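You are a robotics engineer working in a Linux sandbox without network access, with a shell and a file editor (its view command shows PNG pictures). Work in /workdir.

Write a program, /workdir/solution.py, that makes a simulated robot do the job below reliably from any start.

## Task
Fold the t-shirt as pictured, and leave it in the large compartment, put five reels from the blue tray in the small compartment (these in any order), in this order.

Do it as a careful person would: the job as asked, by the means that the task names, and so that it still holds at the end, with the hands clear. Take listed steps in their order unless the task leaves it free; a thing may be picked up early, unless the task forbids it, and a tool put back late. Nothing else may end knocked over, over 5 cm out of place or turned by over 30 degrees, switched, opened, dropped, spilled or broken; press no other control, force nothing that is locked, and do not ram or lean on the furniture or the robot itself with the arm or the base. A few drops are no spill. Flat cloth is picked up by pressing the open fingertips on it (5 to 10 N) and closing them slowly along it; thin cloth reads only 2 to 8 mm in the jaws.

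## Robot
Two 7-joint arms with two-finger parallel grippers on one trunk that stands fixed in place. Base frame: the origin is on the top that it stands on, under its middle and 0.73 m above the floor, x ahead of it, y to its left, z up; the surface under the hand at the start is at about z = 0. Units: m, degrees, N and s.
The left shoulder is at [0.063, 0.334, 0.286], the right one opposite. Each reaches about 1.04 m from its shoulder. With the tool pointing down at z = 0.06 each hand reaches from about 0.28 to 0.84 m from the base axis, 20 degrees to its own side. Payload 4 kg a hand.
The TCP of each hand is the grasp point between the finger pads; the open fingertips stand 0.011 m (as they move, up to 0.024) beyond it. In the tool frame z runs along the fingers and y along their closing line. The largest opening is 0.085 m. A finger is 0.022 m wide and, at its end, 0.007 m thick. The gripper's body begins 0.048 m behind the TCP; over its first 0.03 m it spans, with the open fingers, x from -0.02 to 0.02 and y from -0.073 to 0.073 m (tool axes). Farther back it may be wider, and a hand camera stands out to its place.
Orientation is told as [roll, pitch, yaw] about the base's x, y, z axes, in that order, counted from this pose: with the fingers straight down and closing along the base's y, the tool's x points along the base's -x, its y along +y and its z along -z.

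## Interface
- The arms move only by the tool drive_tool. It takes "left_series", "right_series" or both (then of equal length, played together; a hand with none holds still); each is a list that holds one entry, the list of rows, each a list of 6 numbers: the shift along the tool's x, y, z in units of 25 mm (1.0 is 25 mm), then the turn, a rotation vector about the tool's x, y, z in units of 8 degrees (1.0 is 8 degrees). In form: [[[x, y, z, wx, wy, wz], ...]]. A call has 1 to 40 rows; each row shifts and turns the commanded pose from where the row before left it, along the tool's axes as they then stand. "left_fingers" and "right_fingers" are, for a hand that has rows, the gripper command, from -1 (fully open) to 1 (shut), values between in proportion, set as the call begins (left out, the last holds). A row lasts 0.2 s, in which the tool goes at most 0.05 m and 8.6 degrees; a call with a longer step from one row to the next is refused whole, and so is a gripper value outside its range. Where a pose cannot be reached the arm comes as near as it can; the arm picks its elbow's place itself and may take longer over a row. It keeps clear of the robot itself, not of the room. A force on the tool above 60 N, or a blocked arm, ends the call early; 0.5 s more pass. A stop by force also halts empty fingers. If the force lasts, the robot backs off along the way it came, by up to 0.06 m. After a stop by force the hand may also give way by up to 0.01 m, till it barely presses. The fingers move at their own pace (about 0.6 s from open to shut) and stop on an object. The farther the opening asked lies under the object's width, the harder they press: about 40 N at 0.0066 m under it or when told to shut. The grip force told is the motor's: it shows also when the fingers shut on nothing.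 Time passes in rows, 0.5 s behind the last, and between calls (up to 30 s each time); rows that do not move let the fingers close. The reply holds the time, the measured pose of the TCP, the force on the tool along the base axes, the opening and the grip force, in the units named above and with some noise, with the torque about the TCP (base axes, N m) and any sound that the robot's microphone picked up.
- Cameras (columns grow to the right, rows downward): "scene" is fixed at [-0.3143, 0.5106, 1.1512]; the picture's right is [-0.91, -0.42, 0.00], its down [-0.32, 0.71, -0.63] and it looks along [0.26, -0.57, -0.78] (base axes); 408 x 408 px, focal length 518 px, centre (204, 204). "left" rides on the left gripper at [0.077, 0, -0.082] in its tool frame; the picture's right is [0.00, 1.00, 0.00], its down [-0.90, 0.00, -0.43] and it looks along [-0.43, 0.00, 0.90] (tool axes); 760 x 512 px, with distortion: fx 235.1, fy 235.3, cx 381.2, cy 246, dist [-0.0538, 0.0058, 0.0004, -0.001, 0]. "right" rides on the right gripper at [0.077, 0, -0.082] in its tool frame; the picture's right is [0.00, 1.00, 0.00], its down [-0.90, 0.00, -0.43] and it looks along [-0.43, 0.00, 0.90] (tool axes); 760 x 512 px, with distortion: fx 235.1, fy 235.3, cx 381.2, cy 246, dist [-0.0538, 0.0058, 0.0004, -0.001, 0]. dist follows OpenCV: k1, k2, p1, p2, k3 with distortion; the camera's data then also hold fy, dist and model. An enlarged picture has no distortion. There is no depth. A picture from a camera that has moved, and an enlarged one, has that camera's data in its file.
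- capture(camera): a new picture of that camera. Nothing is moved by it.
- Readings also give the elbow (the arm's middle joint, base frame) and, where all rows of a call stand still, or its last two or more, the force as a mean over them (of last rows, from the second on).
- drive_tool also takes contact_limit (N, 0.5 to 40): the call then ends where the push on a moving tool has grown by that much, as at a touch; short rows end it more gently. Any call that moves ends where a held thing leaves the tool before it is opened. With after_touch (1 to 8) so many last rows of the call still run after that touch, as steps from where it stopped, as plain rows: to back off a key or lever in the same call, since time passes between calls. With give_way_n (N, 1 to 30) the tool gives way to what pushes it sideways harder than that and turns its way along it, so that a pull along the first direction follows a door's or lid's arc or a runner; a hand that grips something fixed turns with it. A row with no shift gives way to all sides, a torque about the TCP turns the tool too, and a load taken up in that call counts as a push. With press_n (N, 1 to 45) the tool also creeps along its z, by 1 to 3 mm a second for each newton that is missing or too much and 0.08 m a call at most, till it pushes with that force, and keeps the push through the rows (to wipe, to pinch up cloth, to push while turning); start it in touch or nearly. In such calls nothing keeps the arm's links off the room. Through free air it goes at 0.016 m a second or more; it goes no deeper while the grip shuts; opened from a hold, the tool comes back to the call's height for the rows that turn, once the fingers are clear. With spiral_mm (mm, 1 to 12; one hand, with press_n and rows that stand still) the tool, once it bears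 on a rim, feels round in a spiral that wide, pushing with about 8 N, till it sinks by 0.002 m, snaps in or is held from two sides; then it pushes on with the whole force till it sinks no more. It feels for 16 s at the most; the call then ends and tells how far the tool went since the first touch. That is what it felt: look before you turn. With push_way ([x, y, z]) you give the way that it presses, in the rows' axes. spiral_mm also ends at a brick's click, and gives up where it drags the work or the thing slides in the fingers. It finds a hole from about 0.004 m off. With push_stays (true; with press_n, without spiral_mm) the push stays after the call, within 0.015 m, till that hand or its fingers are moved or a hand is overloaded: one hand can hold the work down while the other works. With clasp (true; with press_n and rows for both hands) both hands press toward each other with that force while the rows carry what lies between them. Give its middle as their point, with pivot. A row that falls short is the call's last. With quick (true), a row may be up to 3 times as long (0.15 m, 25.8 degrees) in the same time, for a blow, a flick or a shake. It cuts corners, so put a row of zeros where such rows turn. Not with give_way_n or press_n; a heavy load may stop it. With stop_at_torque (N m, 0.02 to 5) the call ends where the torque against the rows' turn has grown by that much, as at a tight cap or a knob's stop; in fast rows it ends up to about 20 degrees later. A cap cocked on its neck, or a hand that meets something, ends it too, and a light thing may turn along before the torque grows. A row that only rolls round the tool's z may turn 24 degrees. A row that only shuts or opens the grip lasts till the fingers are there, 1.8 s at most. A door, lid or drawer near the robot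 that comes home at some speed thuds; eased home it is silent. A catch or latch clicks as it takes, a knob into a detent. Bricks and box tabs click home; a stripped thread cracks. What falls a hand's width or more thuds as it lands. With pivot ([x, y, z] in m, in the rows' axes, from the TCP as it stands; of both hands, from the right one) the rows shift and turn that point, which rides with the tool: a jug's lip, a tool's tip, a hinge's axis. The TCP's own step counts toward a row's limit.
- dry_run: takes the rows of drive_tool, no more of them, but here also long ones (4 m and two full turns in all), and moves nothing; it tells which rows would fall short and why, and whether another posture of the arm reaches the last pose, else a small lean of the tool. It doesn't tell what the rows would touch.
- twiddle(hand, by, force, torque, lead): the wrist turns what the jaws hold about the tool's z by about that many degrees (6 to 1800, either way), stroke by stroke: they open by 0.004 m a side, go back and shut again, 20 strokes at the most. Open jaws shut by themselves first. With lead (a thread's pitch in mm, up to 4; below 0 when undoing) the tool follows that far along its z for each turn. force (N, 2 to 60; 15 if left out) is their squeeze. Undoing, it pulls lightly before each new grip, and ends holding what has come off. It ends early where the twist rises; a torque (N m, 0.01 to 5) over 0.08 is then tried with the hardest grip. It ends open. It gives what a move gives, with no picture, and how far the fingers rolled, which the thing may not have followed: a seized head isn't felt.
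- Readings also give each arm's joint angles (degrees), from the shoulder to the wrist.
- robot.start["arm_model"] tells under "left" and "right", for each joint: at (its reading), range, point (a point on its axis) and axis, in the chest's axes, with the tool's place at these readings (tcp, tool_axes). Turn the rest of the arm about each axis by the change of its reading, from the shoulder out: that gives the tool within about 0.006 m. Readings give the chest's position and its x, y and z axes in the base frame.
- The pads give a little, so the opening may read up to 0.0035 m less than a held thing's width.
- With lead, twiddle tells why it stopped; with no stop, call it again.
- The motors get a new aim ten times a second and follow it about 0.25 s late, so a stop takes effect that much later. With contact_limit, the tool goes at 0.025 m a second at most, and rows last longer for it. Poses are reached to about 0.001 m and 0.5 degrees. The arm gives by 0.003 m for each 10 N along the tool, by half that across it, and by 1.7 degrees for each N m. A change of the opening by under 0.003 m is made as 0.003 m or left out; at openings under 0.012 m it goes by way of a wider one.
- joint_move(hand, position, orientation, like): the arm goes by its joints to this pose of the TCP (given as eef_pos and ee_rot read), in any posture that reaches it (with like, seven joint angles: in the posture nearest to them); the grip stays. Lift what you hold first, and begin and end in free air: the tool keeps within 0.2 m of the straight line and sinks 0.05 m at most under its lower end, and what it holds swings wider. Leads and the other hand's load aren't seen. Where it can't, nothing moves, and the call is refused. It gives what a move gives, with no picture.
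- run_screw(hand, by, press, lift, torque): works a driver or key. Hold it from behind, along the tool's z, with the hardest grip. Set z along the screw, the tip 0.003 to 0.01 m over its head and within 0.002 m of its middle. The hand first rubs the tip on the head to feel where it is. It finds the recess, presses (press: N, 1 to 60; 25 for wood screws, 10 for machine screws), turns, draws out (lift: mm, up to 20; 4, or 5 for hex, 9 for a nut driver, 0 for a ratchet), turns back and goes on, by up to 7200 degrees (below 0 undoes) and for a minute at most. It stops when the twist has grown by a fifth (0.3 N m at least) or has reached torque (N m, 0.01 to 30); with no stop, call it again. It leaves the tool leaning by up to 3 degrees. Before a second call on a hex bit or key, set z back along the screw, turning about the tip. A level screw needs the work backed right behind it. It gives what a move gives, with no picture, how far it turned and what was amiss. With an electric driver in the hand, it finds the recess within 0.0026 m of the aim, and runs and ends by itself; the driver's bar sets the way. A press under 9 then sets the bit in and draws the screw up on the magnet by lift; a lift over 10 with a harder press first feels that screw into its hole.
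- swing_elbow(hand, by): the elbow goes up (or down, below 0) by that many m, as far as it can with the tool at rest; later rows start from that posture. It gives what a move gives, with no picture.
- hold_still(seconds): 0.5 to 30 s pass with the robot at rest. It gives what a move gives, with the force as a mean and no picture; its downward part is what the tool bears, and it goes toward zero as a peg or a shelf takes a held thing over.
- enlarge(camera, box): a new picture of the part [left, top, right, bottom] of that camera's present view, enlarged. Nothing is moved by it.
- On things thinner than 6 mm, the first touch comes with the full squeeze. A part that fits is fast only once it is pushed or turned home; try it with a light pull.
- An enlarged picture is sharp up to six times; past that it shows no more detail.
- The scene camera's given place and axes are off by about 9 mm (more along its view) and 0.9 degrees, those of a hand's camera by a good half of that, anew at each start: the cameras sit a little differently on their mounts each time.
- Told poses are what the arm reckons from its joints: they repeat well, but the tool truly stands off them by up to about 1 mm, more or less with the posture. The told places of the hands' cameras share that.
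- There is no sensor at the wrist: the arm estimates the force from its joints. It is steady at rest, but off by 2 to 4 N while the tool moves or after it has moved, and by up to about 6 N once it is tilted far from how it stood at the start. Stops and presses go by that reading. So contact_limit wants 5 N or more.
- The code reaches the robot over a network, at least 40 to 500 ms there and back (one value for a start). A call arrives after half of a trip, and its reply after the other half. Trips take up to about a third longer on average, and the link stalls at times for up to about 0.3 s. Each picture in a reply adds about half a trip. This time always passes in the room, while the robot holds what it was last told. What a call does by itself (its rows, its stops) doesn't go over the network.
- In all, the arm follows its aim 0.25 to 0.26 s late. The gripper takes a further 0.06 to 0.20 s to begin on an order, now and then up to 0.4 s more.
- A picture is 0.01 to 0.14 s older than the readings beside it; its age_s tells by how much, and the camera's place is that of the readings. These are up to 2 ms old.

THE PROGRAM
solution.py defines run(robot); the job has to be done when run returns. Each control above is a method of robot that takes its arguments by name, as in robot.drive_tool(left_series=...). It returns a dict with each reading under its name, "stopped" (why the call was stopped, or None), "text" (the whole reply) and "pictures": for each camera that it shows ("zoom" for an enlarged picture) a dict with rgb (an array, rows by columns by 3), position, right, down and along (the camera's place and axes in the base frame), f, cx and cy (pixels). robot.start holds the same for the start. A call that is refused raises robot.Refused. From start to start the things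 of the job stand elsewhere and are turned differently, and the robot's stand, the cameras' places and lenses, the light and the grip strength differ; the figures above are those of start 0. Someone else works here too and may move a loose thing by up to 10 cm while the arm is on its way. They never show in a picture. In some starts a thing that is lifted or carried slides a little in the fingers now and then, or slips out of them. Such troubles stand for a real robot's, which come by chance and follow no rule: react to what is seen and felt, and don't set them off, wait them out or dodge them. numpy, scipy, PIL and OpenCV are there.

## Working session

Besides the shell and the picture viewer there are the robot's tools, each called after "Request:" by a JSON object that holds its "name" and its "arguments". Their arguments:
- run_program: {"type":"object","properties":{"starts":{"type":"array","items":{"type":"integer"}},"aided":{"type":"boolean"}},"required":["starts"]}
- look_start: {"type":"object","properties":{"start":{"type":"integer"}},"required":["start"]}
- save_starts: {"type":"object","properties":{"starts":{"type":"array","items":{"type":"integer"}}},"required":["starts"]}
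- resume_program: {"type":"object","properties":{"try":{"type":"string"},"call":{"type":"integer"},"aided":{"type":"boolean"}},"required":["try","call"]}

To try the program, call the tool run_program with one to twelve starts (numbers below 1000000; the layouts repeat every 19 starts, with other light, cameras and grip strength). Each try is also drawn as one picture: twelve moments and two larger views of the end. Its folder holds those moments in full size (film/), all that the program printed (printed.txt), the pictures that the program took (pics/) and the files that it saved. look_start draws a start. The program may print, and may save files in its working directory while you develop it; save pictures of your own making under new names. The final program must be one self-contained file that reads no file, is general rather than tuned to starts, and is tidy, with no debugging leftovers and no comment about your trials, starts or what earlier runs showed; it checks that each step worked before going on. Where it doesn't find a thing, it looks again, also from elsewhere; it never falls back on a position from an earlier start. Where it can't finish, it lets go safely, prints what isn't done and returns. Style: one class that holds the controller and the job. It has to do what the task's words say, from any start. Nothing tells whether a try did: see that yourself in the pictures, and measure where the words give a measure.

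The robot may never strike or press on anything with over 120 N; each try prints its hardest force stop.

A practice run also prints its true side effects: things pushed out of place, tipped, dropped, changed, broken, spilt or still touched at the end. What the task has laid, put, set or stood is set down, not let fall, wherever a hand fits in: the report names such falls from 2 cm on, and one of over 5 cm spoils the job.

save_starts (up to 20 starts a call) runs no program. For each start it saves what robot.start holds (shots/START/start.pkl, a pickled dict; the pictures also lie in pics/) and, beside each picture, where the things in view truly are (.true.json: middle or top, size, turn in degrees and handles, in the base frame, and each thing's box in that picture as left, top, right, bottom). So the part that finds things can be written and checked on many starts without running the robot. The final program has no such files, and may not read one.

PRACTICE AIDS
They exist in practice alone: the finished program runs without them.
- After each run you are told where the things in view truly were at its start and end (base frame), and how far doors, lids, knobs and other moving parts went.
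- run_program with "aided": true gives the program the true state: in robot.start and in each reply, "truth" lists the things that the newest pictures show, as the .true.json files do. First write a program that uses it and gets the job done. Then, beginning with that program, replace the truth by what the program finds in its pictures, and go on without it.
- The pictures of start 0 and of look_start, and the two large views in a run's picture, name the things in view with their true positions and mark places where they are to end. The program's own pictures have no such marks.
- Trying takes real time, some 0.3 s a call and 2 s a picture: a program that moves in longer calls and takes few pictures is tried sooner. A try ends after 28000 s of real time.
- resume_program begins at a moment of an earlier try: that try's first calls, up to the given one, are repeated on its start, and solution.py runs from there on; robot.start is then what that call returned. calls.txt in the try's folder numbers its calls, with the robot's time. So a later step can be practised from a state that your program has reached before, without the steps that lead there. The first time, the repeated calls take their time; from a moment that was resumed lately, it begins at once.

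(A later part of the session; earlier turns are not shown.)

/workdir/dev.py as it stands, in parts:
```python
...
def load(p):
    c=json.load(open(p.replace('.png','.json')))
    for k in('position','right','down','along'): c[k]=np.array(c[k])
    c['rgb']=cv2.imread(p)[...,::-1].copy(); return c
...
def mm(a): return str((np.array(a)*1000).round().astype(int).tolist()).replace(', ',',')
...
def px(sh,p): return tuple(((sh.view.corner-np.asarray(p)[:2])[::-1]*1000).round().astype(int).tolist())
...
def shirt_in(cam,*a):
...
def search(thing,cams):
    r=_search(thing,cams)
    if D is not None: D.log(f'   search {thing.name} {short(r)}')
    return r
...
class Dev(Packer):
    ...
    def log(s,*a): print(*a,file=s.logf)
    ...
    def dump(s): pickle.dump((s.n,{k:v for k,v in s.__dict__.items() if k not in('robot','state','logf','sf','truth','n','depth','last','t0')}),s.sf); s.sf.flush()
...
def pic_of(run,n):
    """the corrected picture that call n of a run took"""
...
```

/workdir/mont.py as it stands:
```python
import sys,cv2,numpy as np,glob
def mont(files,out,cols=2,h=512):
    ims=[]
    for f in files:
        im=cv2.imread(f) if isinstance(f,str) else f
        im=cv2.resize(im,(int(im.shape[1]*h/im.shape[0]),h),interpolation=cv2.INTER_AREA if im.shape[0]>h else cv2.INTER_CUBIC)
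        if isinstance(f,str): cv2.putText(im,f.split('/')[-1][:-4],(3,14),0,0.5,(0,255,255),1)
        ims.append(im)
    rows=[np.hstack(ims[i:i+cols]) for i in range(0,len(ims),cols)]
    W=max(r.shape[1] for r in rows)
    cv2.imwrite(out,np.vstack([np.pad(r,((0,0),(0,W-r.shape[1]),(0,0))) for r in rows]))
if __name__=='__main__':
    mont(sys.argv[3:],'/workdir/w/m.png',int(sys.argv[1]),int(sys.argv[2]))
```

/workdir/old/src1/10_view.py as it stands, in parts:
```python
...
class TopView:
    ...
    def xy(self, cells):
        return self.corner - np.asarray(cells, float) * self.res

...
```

View /workdir/w/m.png

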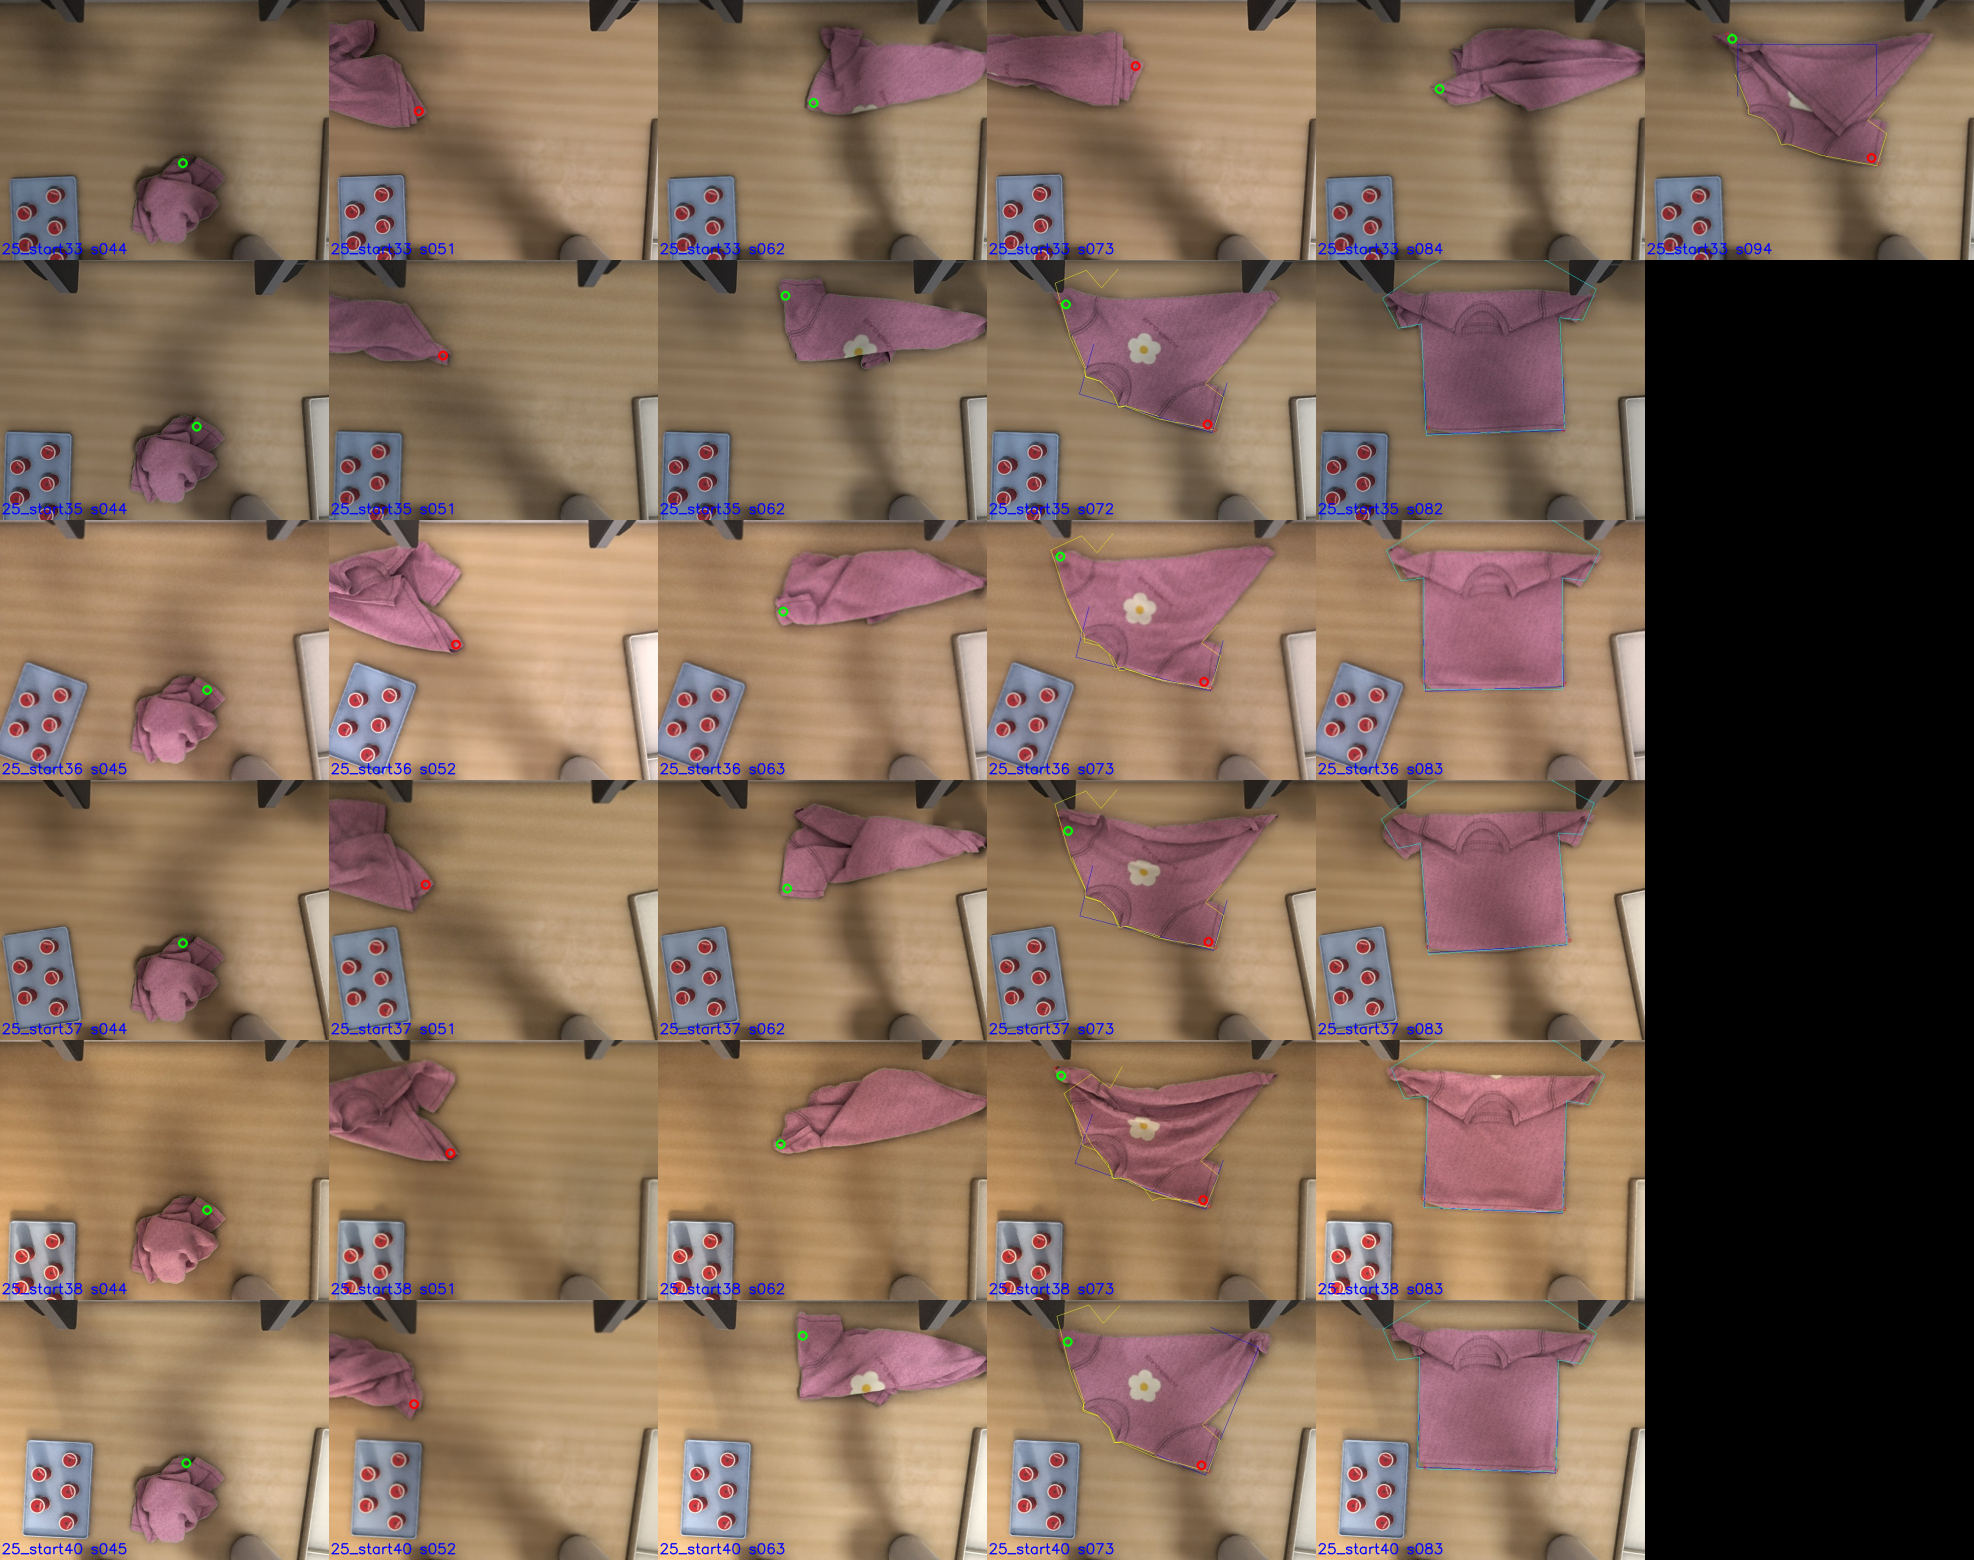

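```bash
cd /workdir && cat > t_heap.py <<'EOF'
from dev import *
import re,pickle
from mont import mont
out=[]
for R in sorted(glob.glob('runs/02[35]_*')):
    run=R.split('/')[1]
    L=open(R+'/log.txt').read()
    m=re.search(r'   shirt s(\d+)\.jpg',L)
    if not m: continue
    try: cam=pic_of(run,int(m[1]))
    except Exception as e: print(run,e); continue
    sh=shirt_in(cam)
    out.append((run,sh))
pickle.dump(out,open('w/heaps.pkl','wb'))
print(len(out))
EOF
python t_heap.py && cat > t_heap2.py <<'EOF'
from dev import *
from mont import mont
H=pickle.load(open('w/heaps.pkl','rb'))
ims=[]
for run,sh in H[:12]:
    im=sh.view.rgb.copy()
    d=np.linalg.norm(sh.border-sh.middle,axis=1); tip=sh.border[np.argmax(d)]
    cv2.circle(im,px(sh,tip),4,(0,255,0),1); cv2.circle(im,px(sh,sh.middle),2,(0,255,0),1)
    c=px(sh,sh.middle); im=im[c[1]-150:c[1]+150,c[0]-150:c[0]+150]
    if sh.middle[1]<-0.16: im=im[::-1,::-1]
    im=np.ascontiguousarray(im[...,::-1]); cv2.putText(im,run[-7:]+' '+mm(sh.middle)+mm(tip),(3,12),0,0.4,(255,0,0),1); ims.append(im)
mont(ims,'w/m.png',4,450)
EOF
python t_heap2.py
```

```text
22
```

View /workdir/w/m.png

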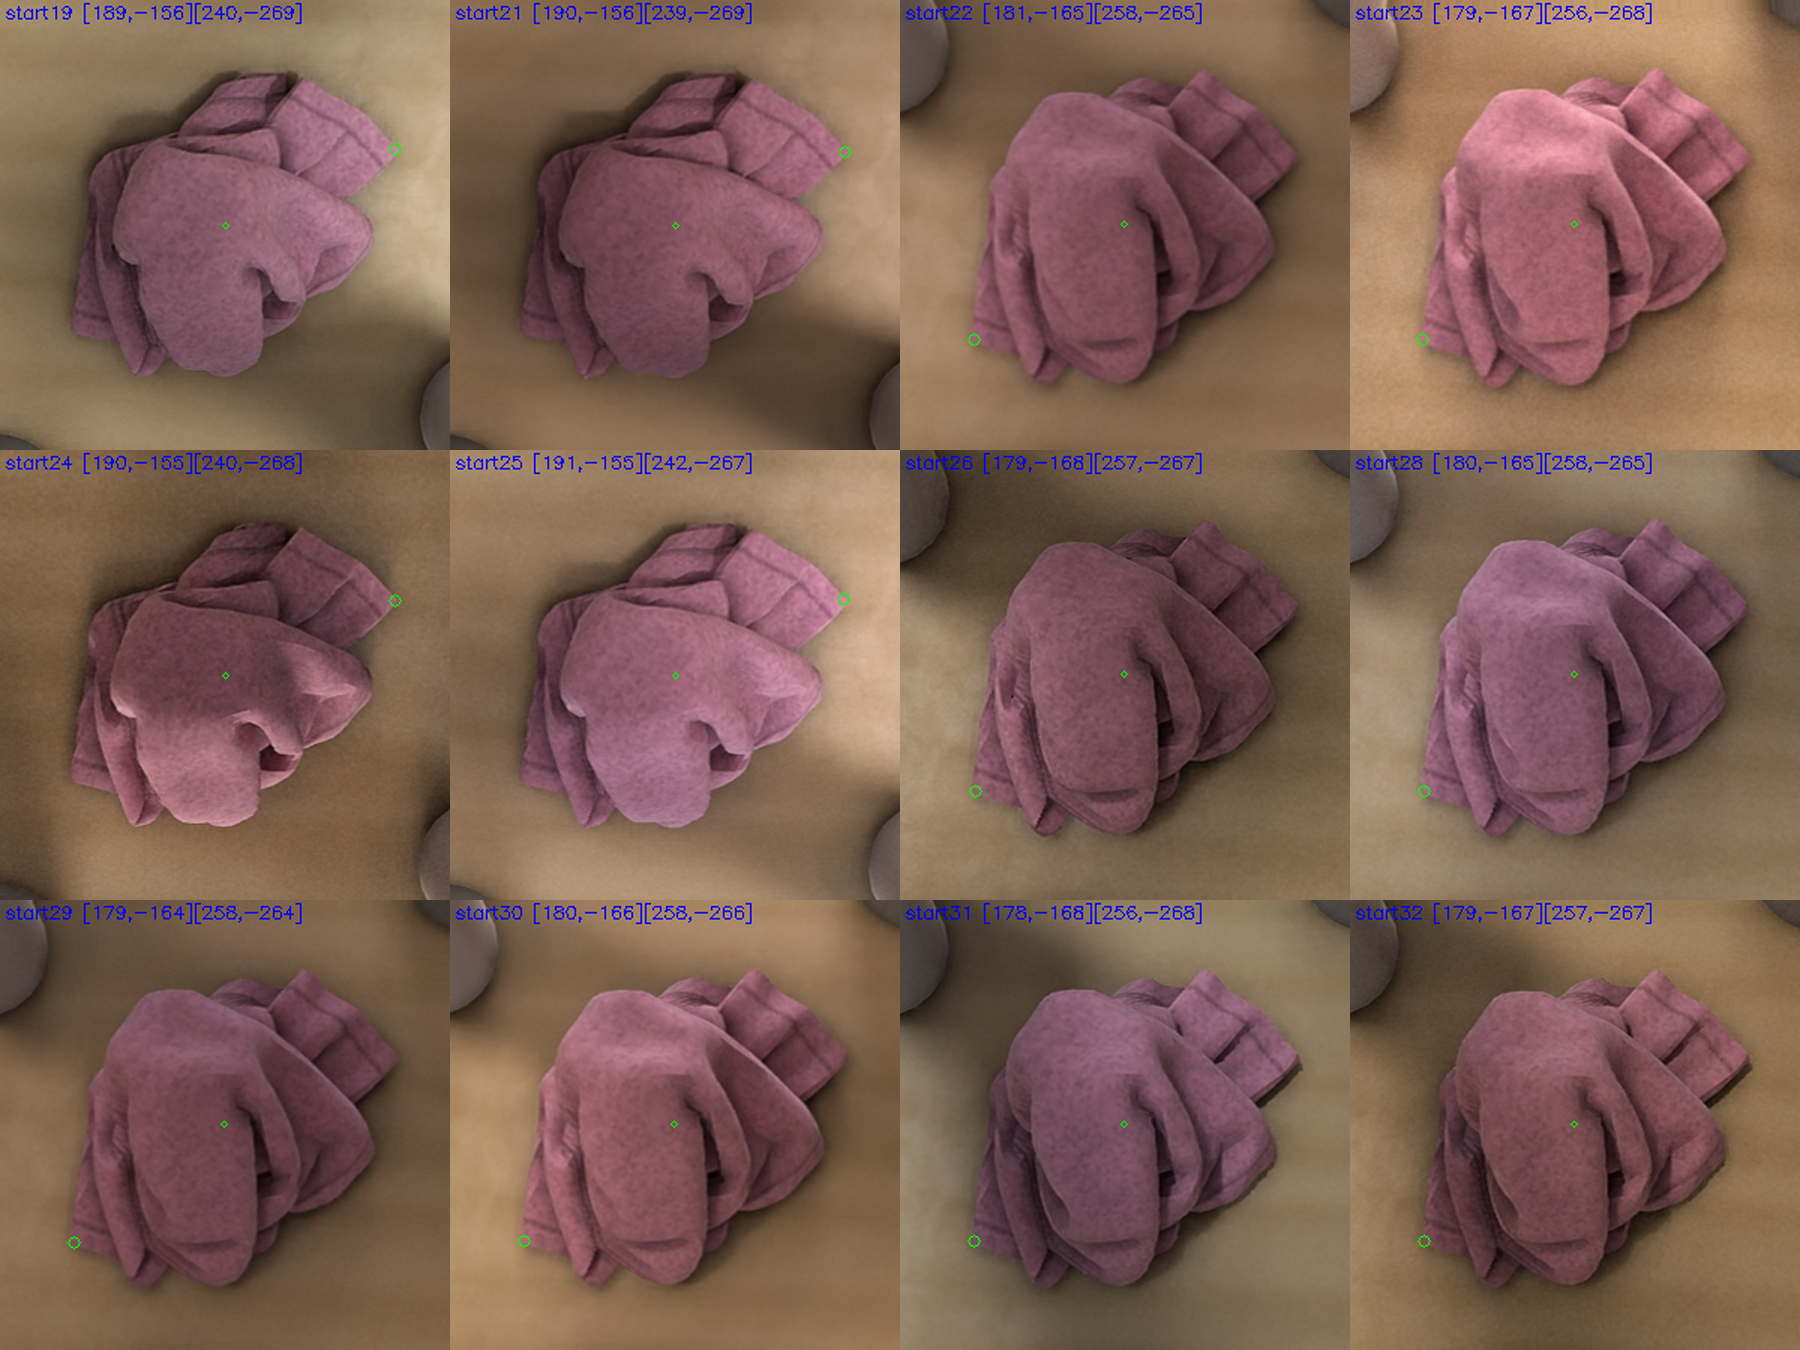

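```bash
cd /workdir && cat src/10_view.py && cat > t_heap2.py <<'EOF'
from dev import *
from mont import mont
H=pickle.load(open('w/heaps.pkl','rb'))
def flaps(sh,R):
    depth=ndimage.distance_transform_edt(sh.mask)
    core=depth>=min(R,depth.max()*0.9)
    r=min(R,depth.max()*0.9)
    out=(ndimage.distance_transform_edt(~core)-r)*sh.mask
    return depth,out
for R in (40,50,60,70):
    print('R',R)
    for run,sh in H[:8]:
        depth,out=flaps(sh,R)
        lab,n=ndimage.label(out>4)
        res=sorted([(int(out[lab==k].sum()/1000),int((lab==k).sum()),int(out[lab==k].max()),mm(sh.view.xy[lab==k].mean(0))) for k in range(1,n+1)],reverse=True)[:3]
        print(run[-7:],int(depth.max()),res)
EOF
python t_heap2.py
```

```text
# ---------------------------------------------------------------- pictures

def chroma(rgb, blur):
    """Log red/green and log blue/green: nearly the same in light and in shade."""
    log = np.log(cv2.GaussianBlur(rgb.astype(np.float32), (0, 0), blur) + 4)
    return np.dstack([log[..., 0] - log[..., 1], log[..., 2] - log[..., 1]])


def disc(radius):
    return cv2.getStructuringElement(cv2.MORPH_ELLIPSE, (2 * int(radius) + 1,) * 2)


def opened(mask, radius):
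    return cv2.morphologyEx(mask.astype(np.uint8), cv2.MORPH_OPEN, disc(radius)) > 0


def closed(mask, radius):
    return cv2.morphologyEx(mask.astype(np.uint8), cv2.MORPH_CLOSE, disc(radius)) > 0


def largest(mask):
    count, labels, stats, _ = cv2.connectedComponentsWithStats(mask.astype(np.uint8))
    return labels == 1 + np.argmax(stats[1:, cv2.CC_STAT_AREA]) if count > 1 else mask.astype(bool)


def free_of_gripper(cam):
    """The part of a hand camera's picture that its own gripper leaves free."""
    rows, columns = np.mgrid[:cam["rgb"].shape[0], :cam["rgb"].shape[1]]
    x, y = (columns - cam["cx"]) / cam["f"], (rows - cam["cy"]) / cam["f"]
    brightest = cv2.GaussianBlur(cam["rgb"].max(-1), (0, 0), 1.5)
    gripper = (y > 0.13 + 0.55 * np.maximum(np.abs(x) - 0.6, 0)) & (brightest < 0.5 * np.median(brightest))
    return cv2.dilate(gripper.astype(np.uint8), disc(0.035 * cam["f"])) == 0


def lookup(cam, image, points, order=0):
    """An image's values at points of the room; nan where the camera does not see them."""
    pixels = project(cam, points)
    image = np.where(cam["free"], image, np.nan).astype(np.float32)
    return ndimage.map_coordinates(image, [pixels[..., 1], pixels[..., 0]], order=order, cval=np.nan)


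def top_view(cam, area, z, res=0.001):
    """A picture redrawn as seen from straight above, on the level plane at height z."""
    x, y = np.meshgrid(np.arange(area[1], area[0], -res), np.arange(area[3], area[2], -res), indexing="ij")
    pixels = project(cam, np.dstack([x, y, np.full_like(x, z)])).astype(np.float32)
    rgb = cv2.remap(cam["rgb"], pixels, None, cv2.INTER_CUBIC, borderMode=cv2.BORDER_REPLICATE)
    return SimpleNamespace(
        rgb=rgb, res=res, corner=np.array([area[1], area[3]]), xy=np.dstack([x, y]),
        seen=cv2.remap(cam["free"].astype(np.uint8), pixels, None, cv2.INTER_NEAREST) > 0,
        light=cv2.GaussianBlur(rgb.astype(np.float32).mean(-1), (0, 0), 1.0),
        tint=chroma(rgb, 1.2) - cam.get("wood", 0.0))


def sample(view, image, xy):
    """The values of one of a top view's images at flat points."""
    cells = np.moveaxis((view.corner - np.asarray(xy, float)) / view.res, -1, 0)
    return ndimage.map_coordinates(image.astype(np.float32), cells, order=1)


def wood_colour(cam):
    """The bench's chroma as this camera sees it."""
    view = top_view(cam, (0.05, 0.6, -0.75, 0.35), 0.0, 0.004)
    colours = view.tint[view.seen & (view.light > 50)]
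    return np.median(colours[colours[:, 1] < np.percentile(colours[:, 1], 40)], axis=0)

R 40
start19 75 [(2, 331, 18, '[240,-259]'), (1, 158, 13, '[95,-100]'), (0, 122, 9, '[182,-250]')]
start21 76 [(2, 308, 18, '[241,-259]'), (0, 135, 12, '[95,-98]'), (0, 116, 11, '[123,-58]')]
start22 79 [(0, 138, 12, '[136,-56]'), (0, 130, 11, '[282,-219]'), (0, 95, 10, '[255,-262]')]
start23 80 [(1, 146, 12, '[135,-57]'), (0, 135, 11, '[281,-220]'), (0, 96, 11, '[255,-263]')]
start24 75 [(2, 332, 18, '[241,-258]'), (1, 137, 12, '[96,-97]'), (0, 121, 11, '[124,-57]')]
start25 75 [(2, 296, 17, '[241,-258]'), (1, 149, 12, '[96,-97]'), (0, 114, 11, '[124,-57]')]
start26 79 [(1, 156, 13, '[135,-59]'), (1, 139, 12, '[281,-221]'), (0, 96, 10, '[254,-264]')]
start28 79 [(0, 133, 12, '[136,-55]'), (0, 132, 11, '[282,-219]'), (0, 79, 10, '[256,-262]')]
R 50
start19 75 [(8, 733, 25, '[244,-253]'), (2, 293, 13, '[178,-246]'), (1, 184, 14, '[124,-60]')]
start21 76 [(7, 683, 25, '[243,-253]'), (2, 270, 13, '[180,-246]'), (1, 171, 13, '[124,-59]')]
start22 79 [(3, 382, 18, '[134,-61]'), (1, 163, 13, '[254,-260]'), (1, 150, 12, '[282,-219]')]
start23 80 [(3, 402, 18, '[131,-63]'), (1, 141, 12, '[254,-262]'), (1, 140, 11, '[281,-220]')]
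start24 75 [(8, 728, 25, '[244,-252]'), (2, 280, 13, '[180,-245]'), (1, 174, 13, '[125,-58]')]
start25 75 [(8, 745, 25, '[245,-251]'), (2, 296, 13, '[180,-244]'), (1, 168, 13, '[125,-58]')]
start26 79 [(3, 426, 19, '[131,-65]'), (1, 144, 12, '[280,-221]'), (1, 141, 12, '[253,-263]')]
start28 79 [(3, 439, 19, '[132,-62]'), (1, 148, 12, '[282,-219]'), (1, 144, 12, '[255,-260]')]
R 60
start19 75 [(17, 1323, 31, '[250,-243]'), (3, 389, 15, '[176,-244]'), (3, 350, 18, '[125,-63]')]
start21 76 [(15, 1206, 31, '[249,-244]'), (3, 411, 16, '[177,-243]'), (2, 291, 17, '[126,-61]')]
start22 79 [(10, 1026, 24, '[120,-76]'), (3, 395, 19, '[252,-256]'), (1, 219, 15, '[280,-220]')]
start23 80 [(11, 1062, 24, '[117,-77]'), (3, 394, 19, '[252,-258]'), (2, 297, 12, '[204,-77]')]
start24 75 [(14, 1162, 30, '[249,-245]'), (3, 395, 15, '[177,-242]'), (2, 291, 17, '[127,-60]')]
start25 75 [(15, 1193, 30, '[250,-243]'), (3, 413, 15, '[177,-242]'), (2, 306, 17, '[127,-60]')]
start26 79 [(11, 1088, 25, '[118,-79]'), (3, 394, 18, '[252,-258]'), (2, 296, 12, '[204,-79]')]
start28 79 [(12, 1133, 25, '[118,-76]'), (3, 398, 19, '[253,-256]'), (1, 235, 11, '[205,-75]')]
R 70
start19 75 [(45, 2875, 38, '[259,-219]'), (8, 864, 22, '[118,-77]'), (4, 487, 17, '[175,-242]')]
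start21 76 [(50, 3048, 39, '[260,-218]'), (7, 739, 21, '[118,-75]'), (4, 497, 17, '[175,-242]')]
start22 79 [(18, 1493, 28, '[118,-80]'), (10, 966, 24, '[258,-244]'), (2, 372, 13, '[208,-79]')]
start23 80 [(19, 1528, 28, '[115,-81]'), (10, 959, 24, '[258,-245]'), (3, 416, 13, '[207,-80]')]
start24 75 [(50, 3072, 38, '[261,-216]'), (4, 475, 16, '[176,-241]'), (4, 432, 20, '[128,-62]')]
start25 75 [(51, 3093, 39, '[261,-216]'), (7, 766, 21, '[119,-74]'), (4, 491, 17, '[175,-240]')]
start26 79 [(19, 1551, 29, '[116,-83]'), (10, 960, 23, '[258,-245]'), (3, 413, 13, '[207,-82]')]
start28 79 [(20, 1600, 29, '[117,-80]'), (10, 964, 24, '[259,-243]'), (3, 403, 13, '[207,-78]')]
```

```bash
cd /workdir && cat folds.py && python folds.py '025_start3[3456]' 7 300
```

```text
import sys,glob,re,cv2,numpy as np
from mont import mont
pat,cols,h=sys.argv[1],int(sys.argv[2]),int(sys.argv[3])
ims=[]
for R in sorted(glob.glob('/workdir/runs/'+pat)):
    L=open(R+'/log.txt').read().split('\n'); on=False; row=[]; last=None
    for i,l in enumerate(L):
        if re.match(r'>+ fold_sides ',l): on=True; row=[last] if last else []
        if re.match(r'>+ (spread|pack_reels) ',l): on=False
        if l.startswith('   shirt s'):
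            last=l.split()[1]
            if on: row.append(last)
    for f in row[:cols]:
        im=cv2.imread(R+'/'+f)[:560,130:670]; cv2.putText(im,f"{R[-10:]} {f[:4]}",(3,545),0,0.8,(255,0,0),2); ims.append(im)
    if row: ims+=[np.zeros((560,540,3),np.uint8)]*(cols-len(row[:cols]))
mont(ims,'/workdir/w/m.png',cols,h)
```

View /workdir/w/m.png

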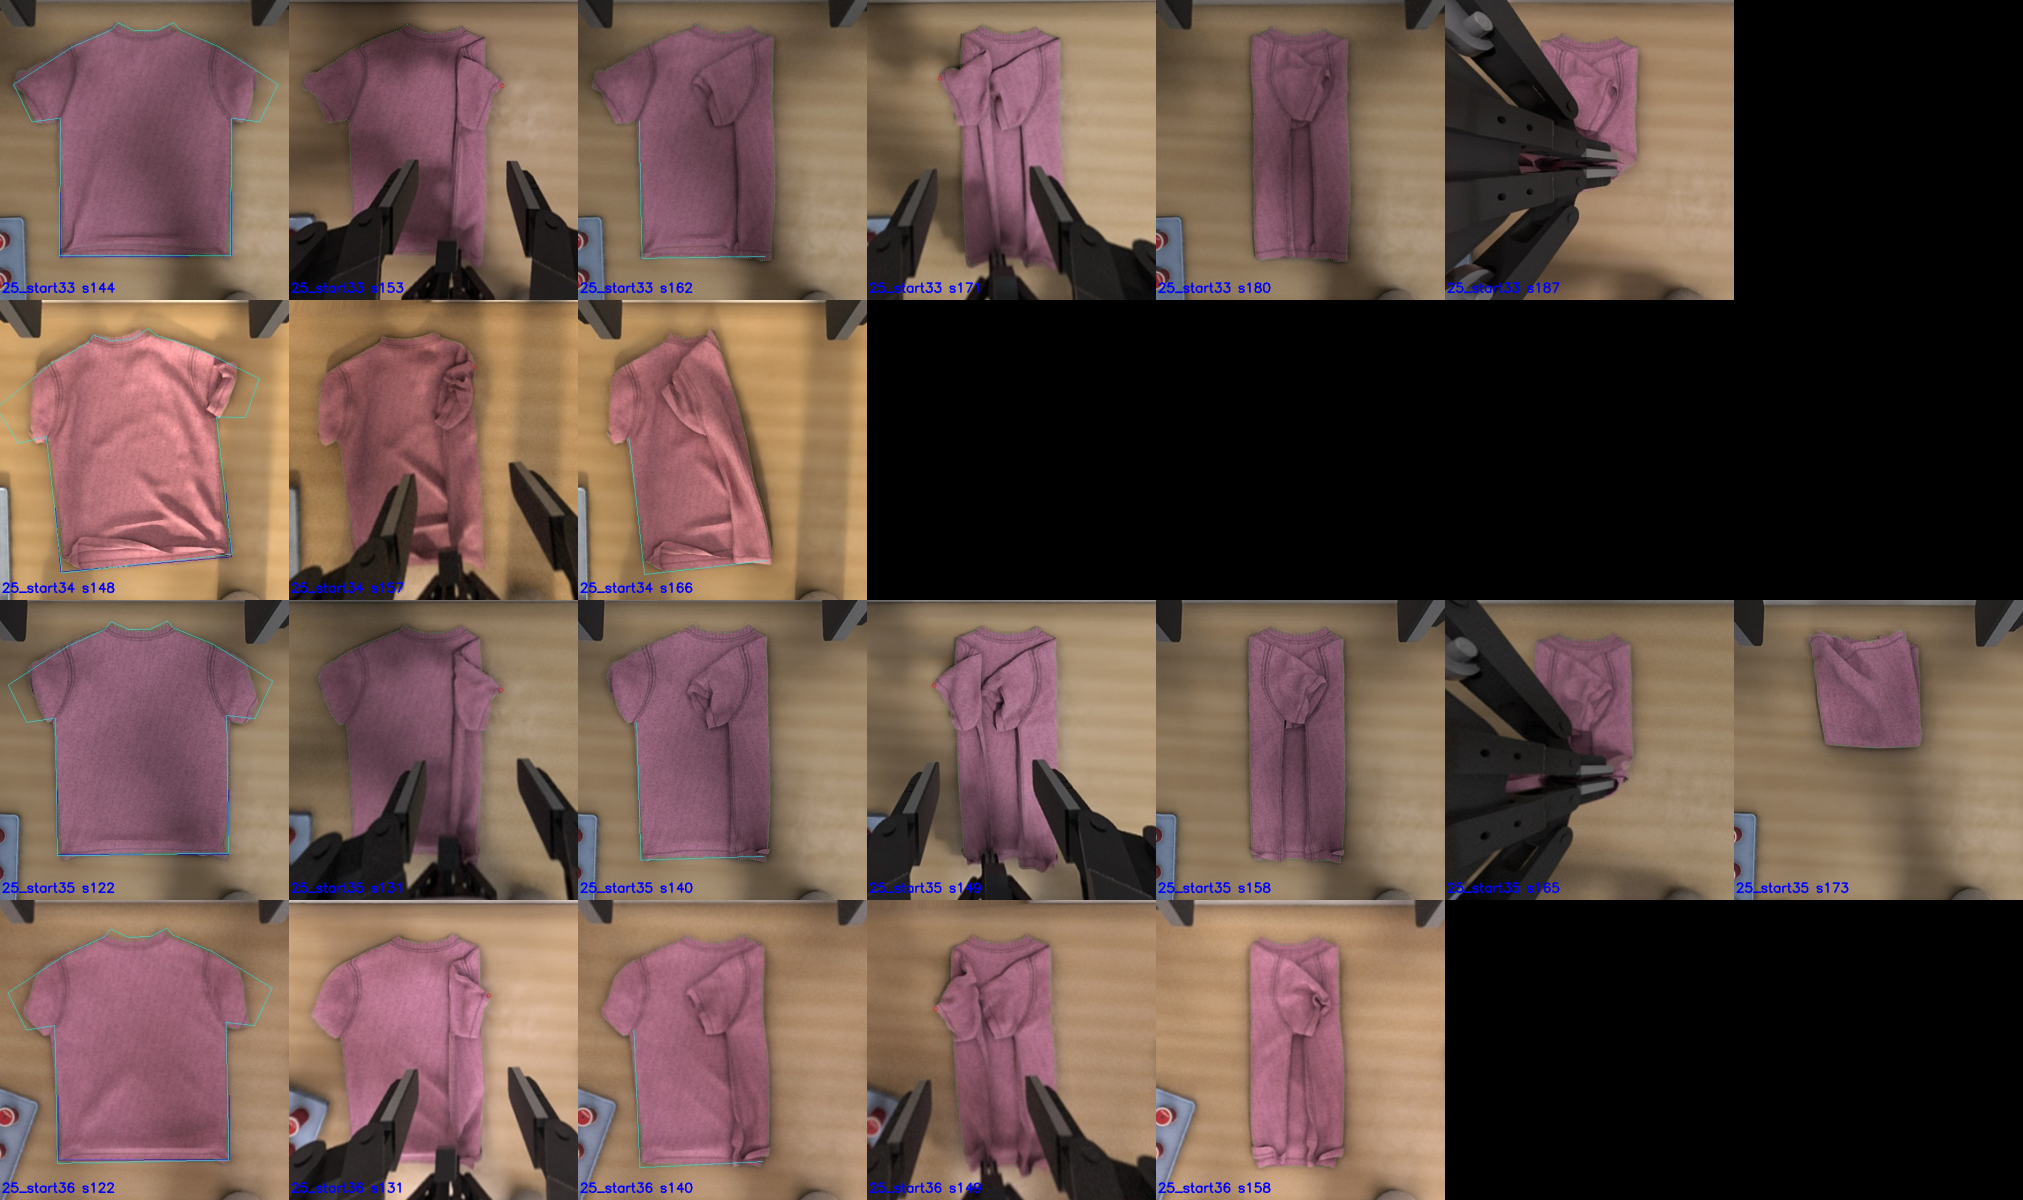

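```bash
cd /workdir && grep -n -A12 '> fold_hem' runs/025_start36/log.txt | cut -c1-220 | head -30; grep -A12 '> fold_sides' runs/025_start38/log.txt | cut -c1-220; grep -A32 '> fold_hem' runs/025_start35/log.txt | cut -c1-220; grep -A32 '> fold_hem' runs/021_start0/log.txt | cut -c1-220
```

```text
392:>>> fold_hem @158 374s pose[0.153,-0.146,1.059] w[167,173,175,175,173,169,167,167,165] near[-1,-2,0,0,0,1,1,1,0] far[417,424,424,419,417,417,419,425,424]
393-#159 379s/2658 l [449,201,302] [0,0,-180] F[0,-1,1] g84.7 q[43,15,33,91,-8,75,-8] 
394->>>> set_upright @159 379s right [0.161,-0.203,0.132] <(3, 3)> 35
395-#160 388s/2671 rJ [161,-202,131] [0,24,91] F[1,1,1] g19.9 q[116,25,64,135,-10,52,-131] 
396->>>> pinch @160 388s {left:([0.158,-0.069,0.022],<(3, 3)>),right:([0.161,-0.203,0.022],<(3, 3)>)} 0.034
397-#161 391s/2680 l [160,-69,52] [0,-23,-89] F[0,0,1] g34.3 q[109,43,56,136,-102,43,-64] 
398-#161 391s/2680 r [160,-202,52] [0,24,91] F[1,0,1] g33.9 q[103,39,48,140,-25,36,-121] 
399-#162 394s/2704 l [158,-70,29] [0,-23,-89] F[0,1,7] g34.7 q[87,37,22,135,-125,23,-39] 
400-#162 394s/2704 r [160,-203,30] [0,24,91] F[1,-1,14] g34.3 q[100,42,43,140,-30,31,-119] 
401-   S top 31 own [[161,-185,16],[166,-106,19],[453,-190,15],[471,-100,16]] neck [573,-128,2] open 0.48
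402-#163 396s/2725 l [159,-70,29] [0,-23,-89] F[1,0,8] g0.0 q[87,37,22,136,-125,24,-39] 
403-#163 396s/2725 r [162,-202,30] [0,24,91] F[3,1,17] g2.4 q[99,42,43,140,-30,31,-118] 
404-   S top 31 own [[147,-183,19],[154,-106,19],[442,-191,14],[463,-102,16]] neck [564,-134,2] open 0.48
>>> fold_sides @136 310s [0.172,-0.161,2.845]
>>>> fold_side @136 310s [0.172,-0.161,2.845] -1 0.160
#137 313s/2076 l [449,201,300] [0,0,-179] F[0,-1,0] g85.1 q[35,15,22,91,-6,75,-12] 
>>>>> pinch @137 313s {left:([0.204,-0.312,0.023],<(3, 3)>),right:([0.504,-0.297,0.024],<(3, 3)>)} 0.028
#138 317s/2081 l [202,-311,54] [0,-16,-178] F[-1,-1,2] g27.5 q[73,64,9,46,-23,75,-64] 
#138 317s/2081 r [505,-298,53] [0,0,-177] F[0,-1,-1] g27.5 q[-3,39,-11,105,12,36,-12] 
#139 318s/2091 l [204,-311,28] [0,-16,-178] F[1,1,5] g27.5 q[73,67,8,46,-24,73,-63] 
#139 318s/2091 r [505,-297,27] [0,0,-177] F[0,0,5] g27.9 q[-2,42,-10,105,12,33,-12] 
   S top 21 own [[164,-307,2],[177,-3,1],[483,98,8],[490,-307,0]] neck [583,-140,2] open 0.93
#140 320s/2117 l [204,-312,28] [0,-16,-177] F[1,1,4] g0.0 q[73,67,8,45,-24,74,-63] 
#140 320s/2117 r [506,-297,28] [0,0,-178] F[0,-1,6] g3.5 q[-2,42,-10,105,12,33,-12] 
   S top 20 own [[161,-313,2],[176,-3,1],[489,94,6],[490,-300,0]] neck [583,-151,2] open 0.93
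<<<<< pinch FAILED @140 the left hand has no hold of the cloth
>>> fold_hem @158 358s pose[0.164,-0.144,0.337] w[174,175,178,179,179,178,179,178,177] near[-4,0,-1,0,3,3,-2,1,1] far[425,434,427,423,423,425,429,435,426]
#159 362s/2729 l [450,200,298] [0,0,-180] F[0,1,1] g85.3 q[33,15,20,91,-5,74,-12] 
>>>> set_upright @159 362s right [0.171,-0.201,0.132] <(3, 3)> 35
#160 372s/2743 rJ [172,-201,132] [0,24,91] F[-1,-1,-2] g20.0 q[104,21,48,134,-2,51,-142] 
>>>> pinch @160 372s {left:([0.171,-0.068,0.022],<(3, 3)>),right:([0.171,-0.201,0.022],<(3, 3)>)} 0.034
#161 376s/2752 l [170,-67,52] [0,-23,-90] F[-2,2,1] g34.5 q[45,36,-30,133,-46,-12,-109] 
#161 376s/2752 r [171,-200,53] [0,24,90] F[-2,-1,-2] g33.9 q[93,35,37,138,-15,33,-133] 
#162 377s/2767 l [171,-68,29] [0,-23,-90] F[-1,2,9] g35.1 q[43,42,-33,134,-43,-19,-111] 
#162 377s/2767 r [171,-202,29] [-1,24,90] F[-1,-1,9] g34.8 q[91,40,34,139,-19,28,-131] 
   S top 38 own [[164,-171,16],[165,-113,20],[501,-188,23],[481,-109,7]] neck [589,-146,2] open 0.51
#163 379s/2784 l [172,-69,30] [0,-23,-90] F[1,1,10] g2.3 q[43,42,-33,134,-43,-18,-111] 
#163 379s/2784 r [172,-201,30] [-1,24,90] F[0,-3,12] g3.2 q[91,39,34,139,-19,28,-131] 
   S top 38 own [[151,-179,18],[155,-106,20],[489,-183,23],[469,-105,7]] neck [579,-141,2] open 0.51
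#164 381s/2810 l [334,-67,206] [0,-22,-90] F[-1,1,0] g2.3 q[53,19,11,107,-31,41,-112] 
#164 381s/2810 r [335,-199,207] [0,24,91] F[-3,-1,-3] g2.9 q[82,23,53,111,2,66,-119] 
   S top 203 own [[333,-168,203],[330,-113,200],[487,-183,23],[467,-105,7]] neck [577,-142,2] open 0.32
#165 381s capture right
   S top 203 own [[333,-168,203],[331,-112,200],[487,-183,23],[467,-105,7]] neck [577,-142,2] open 0.32
   shirt s165.jpg mid[482,-158] area 0.030 print 0.00
#166 384s/2853 l [545,-63,44] [19,-17,-95] F[-1,1,0] g2.3 q[40,46,5,96,-33,14,-93] 
#166 384s/2853 r [545,-198,45] [-19,15,85] F[-4,-3,-1] g2.9 q[54,48,40,107,-16,23,-105] 
   S top 44 own [[558,-168,44],[560,-96,28],[497,-183,14],[470,-105,6]] neck [578,-142,2] open 0.25
#167 385s/2878 l [544,-63,44] [19,-17,-95] F[0,2,0] g20.0 q[40,46,5,96,-33,14,-93] 
#167 385s/2878 r [545,-198,45] [-19,15,85] F[-3,-1,0] g19.7 q[54,48,40,107,-16,23,-105] 
   S top 44 own [[567,-162,40],[561,-96,29],[495,-183,14],[469,-105,6]] neck [576,-142,2] open 0.25
#168 387s/2901 l [563,-63,104] [19,-17,-95] F[-1,1,0] g20.3 q[43,41,11,92,-30,24,-97] 
#168 387s/2901 r [565,-198,105] [-19,15,85] F[-2,-1,-1] g20.0 q[55,43,44,101,-13,33,-104] 
   S top 86 own [[585,-164,3],[579,-98,52],[496,-184,15],[469,-105,7]] neck [577,-142,2] open 0.26
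>>>> measure_packet @168 387s [0.363,-0.138,0.337]
#169 390s/2926 l [449,201,300] [0,0,180] F[0,0,0] g20.3 q[-10,18,-39,89,12,75,-30] 
#169 390s/2926 r [449,-549,302] [0,0,180] F[-3,1,0] g20.0 q[-60,26,-48,82,19,79,11] 
   S top 57 own [[586,-159,3],[585,-22,2],[496,-184,14],[469,-104,7]] neck [577,-141,3] open 0.27
>>>>> set_upright @169 390s left [0.450,0.200,0.300] <(3, 3)>
> fold_hem @84 194s pose[0.158,-0.131,1.205] w[176,178,178,175,172,171,169,170,169] near[0,-1,0,0,0,1,0,0,-1] far[426,432,425,421,421,424,431,433,424]
#85 198s/656 l [331,171,330] [0,0,-180] F[1,0,0] g85.3 q[45,0,15,102,0,77,-29] 
>> pinch @85 198s {left:([0.163,-0.055,0.023],<(3, 3)>),right:([0.166,-0.189,0.023],<(3, 3)>)} 0.034
#86 202s/663 l [162,-54,52] [0,-20,-89] F[0,-3,0] g34.4 q[56,32,-17,133,-42,-4,-118] 
#86 202s/663 r [168,-189,52] [0,20,91] F[-2,1,1] g33.6 q[-73,-44,-117,137,-38,41,-101] 
#87 203s/678 l [163,-55,28] [0,-20,-89] F[2,0,7] g34.4 q[52,38,-24,134,-39,-13,-119] 
#87 203s/678 r [166,-189,28] [0,20,91] F[-2,1,8] g33.6 q[-77,-47,-122,139,-45,37,-96] 
   S top 38 own [[171,-156,35],[161,-94,16],[488,-160,12],[476,-95,16]] neck [582,-126,2] open 0.51
#88 204s/695 l [163,-56,29] [0,-20,-89] F[0,-1,9] g2.8 q[51,38,-24,134,-39,-13,-119] 
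#88 204s/695 r [168,-189,29] [0,20,91] F[0,1,14] g3.2 q[-77,-47,-122,138,-45,37,-96] 
   S top 41 own [[164,-157,41],[152,-87,13],[474,-165,12],[464,-100,16]] neck [570,-132,2] open 0.49
#89 207s/731 l [325,-52,209] [0,-20,-88] F[1,-1,2] g2.8 q[60,18,17,108,-28,43,-116] 
#89 207s/731 r [328,-185,210] [0,20,92] F[-4,2,2] g3.2 q[-88,-34,-103,109,-14,68,-98] 
   S top 207 own [[331,-141,203],[315,-82,196],[470,-165,12],[461,-99,16]] neck [567,-133,2] open 0.31
#90 207s capture right
   S top 207 own [[331,-141,203],[314,-82,196],[470,-165,12],[461,-99,16]] neck [567,-133,2] open 0.31
   shirt s090.jpg mid[467,-140] area 0.032 print 0.00
#91 210s/769 l [535,-53,43] [19,-19,-96] F[0,-2,0] g2.8 q[36,45,1,100,-39,10,-85] 
#91 210s/769 r [538,-186,43] [-19,19,85] F[-5,2,2] g3.2 q[-116,-58,-123,102,-36,34,-89] 
   S top 46 own [[550,-143,40],[534,-82,34],[477,-165,11],[468,-98,16]] neck [570,-132,2] open 0.25
#92 212s/788 l [536,-53,44] [19,-19,-95] F[1,-2,0] g19.6 q[36,45,1,100,-39,10,-85] 
#92 212s/788 r [538,-186,43] [-19,19,85] F[-4,2,1] g20.0 q[-116,-58,-123,102,-36,33,-89] 
   S top 46 own [[560,-142,31],[550,-85,37],[476,-165,11],[467,-98,16]] neck [569,-132,2] open 0.25
#93 213s/800 l [555,-52,104] [19,-19,-96] F[2,-2,2] g19.6 q[40,40,10,96,-36,21,-90] 
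#93 213s/800 r [558,-186,104] [-19,19,85] F[-2,2,1] g20.0 q[-115,-54,-118,97,-31,42,-90] 
   S top 46 own [[573,-142,4],[577,-89,6],[476,-165,11],[467,-98,16]] neck [569,-132,2] open 0.25
>> measure_packet @93 213s [0.355,-0.131,1.205]
#94 217s/805 l [330,169,330] [0,0,180] F[0,-1,2] g19.6 q[40,0,10,101,0,77,-30] 
#94 217s/805 r [330,-519,331] [0,0,-180] F[-1,0,1] g20.0 q[-163,-7,-117,97,-7,78,47] 
#95 222s/814 rJ [330,-519,331] [0,0,-180] F[-2,1,2] g20.0 q[-50,3,-16,98,0,78,34] 
#96 226s/818 l [375,-150,391] [0,5,0] F[-1,0,1] g85.3 q[50,46,-20,23,10,114,119] 
#97 226s enlarge left
   shirt s097.jpg mid[469,-128] area 0.035 print 0.00
```

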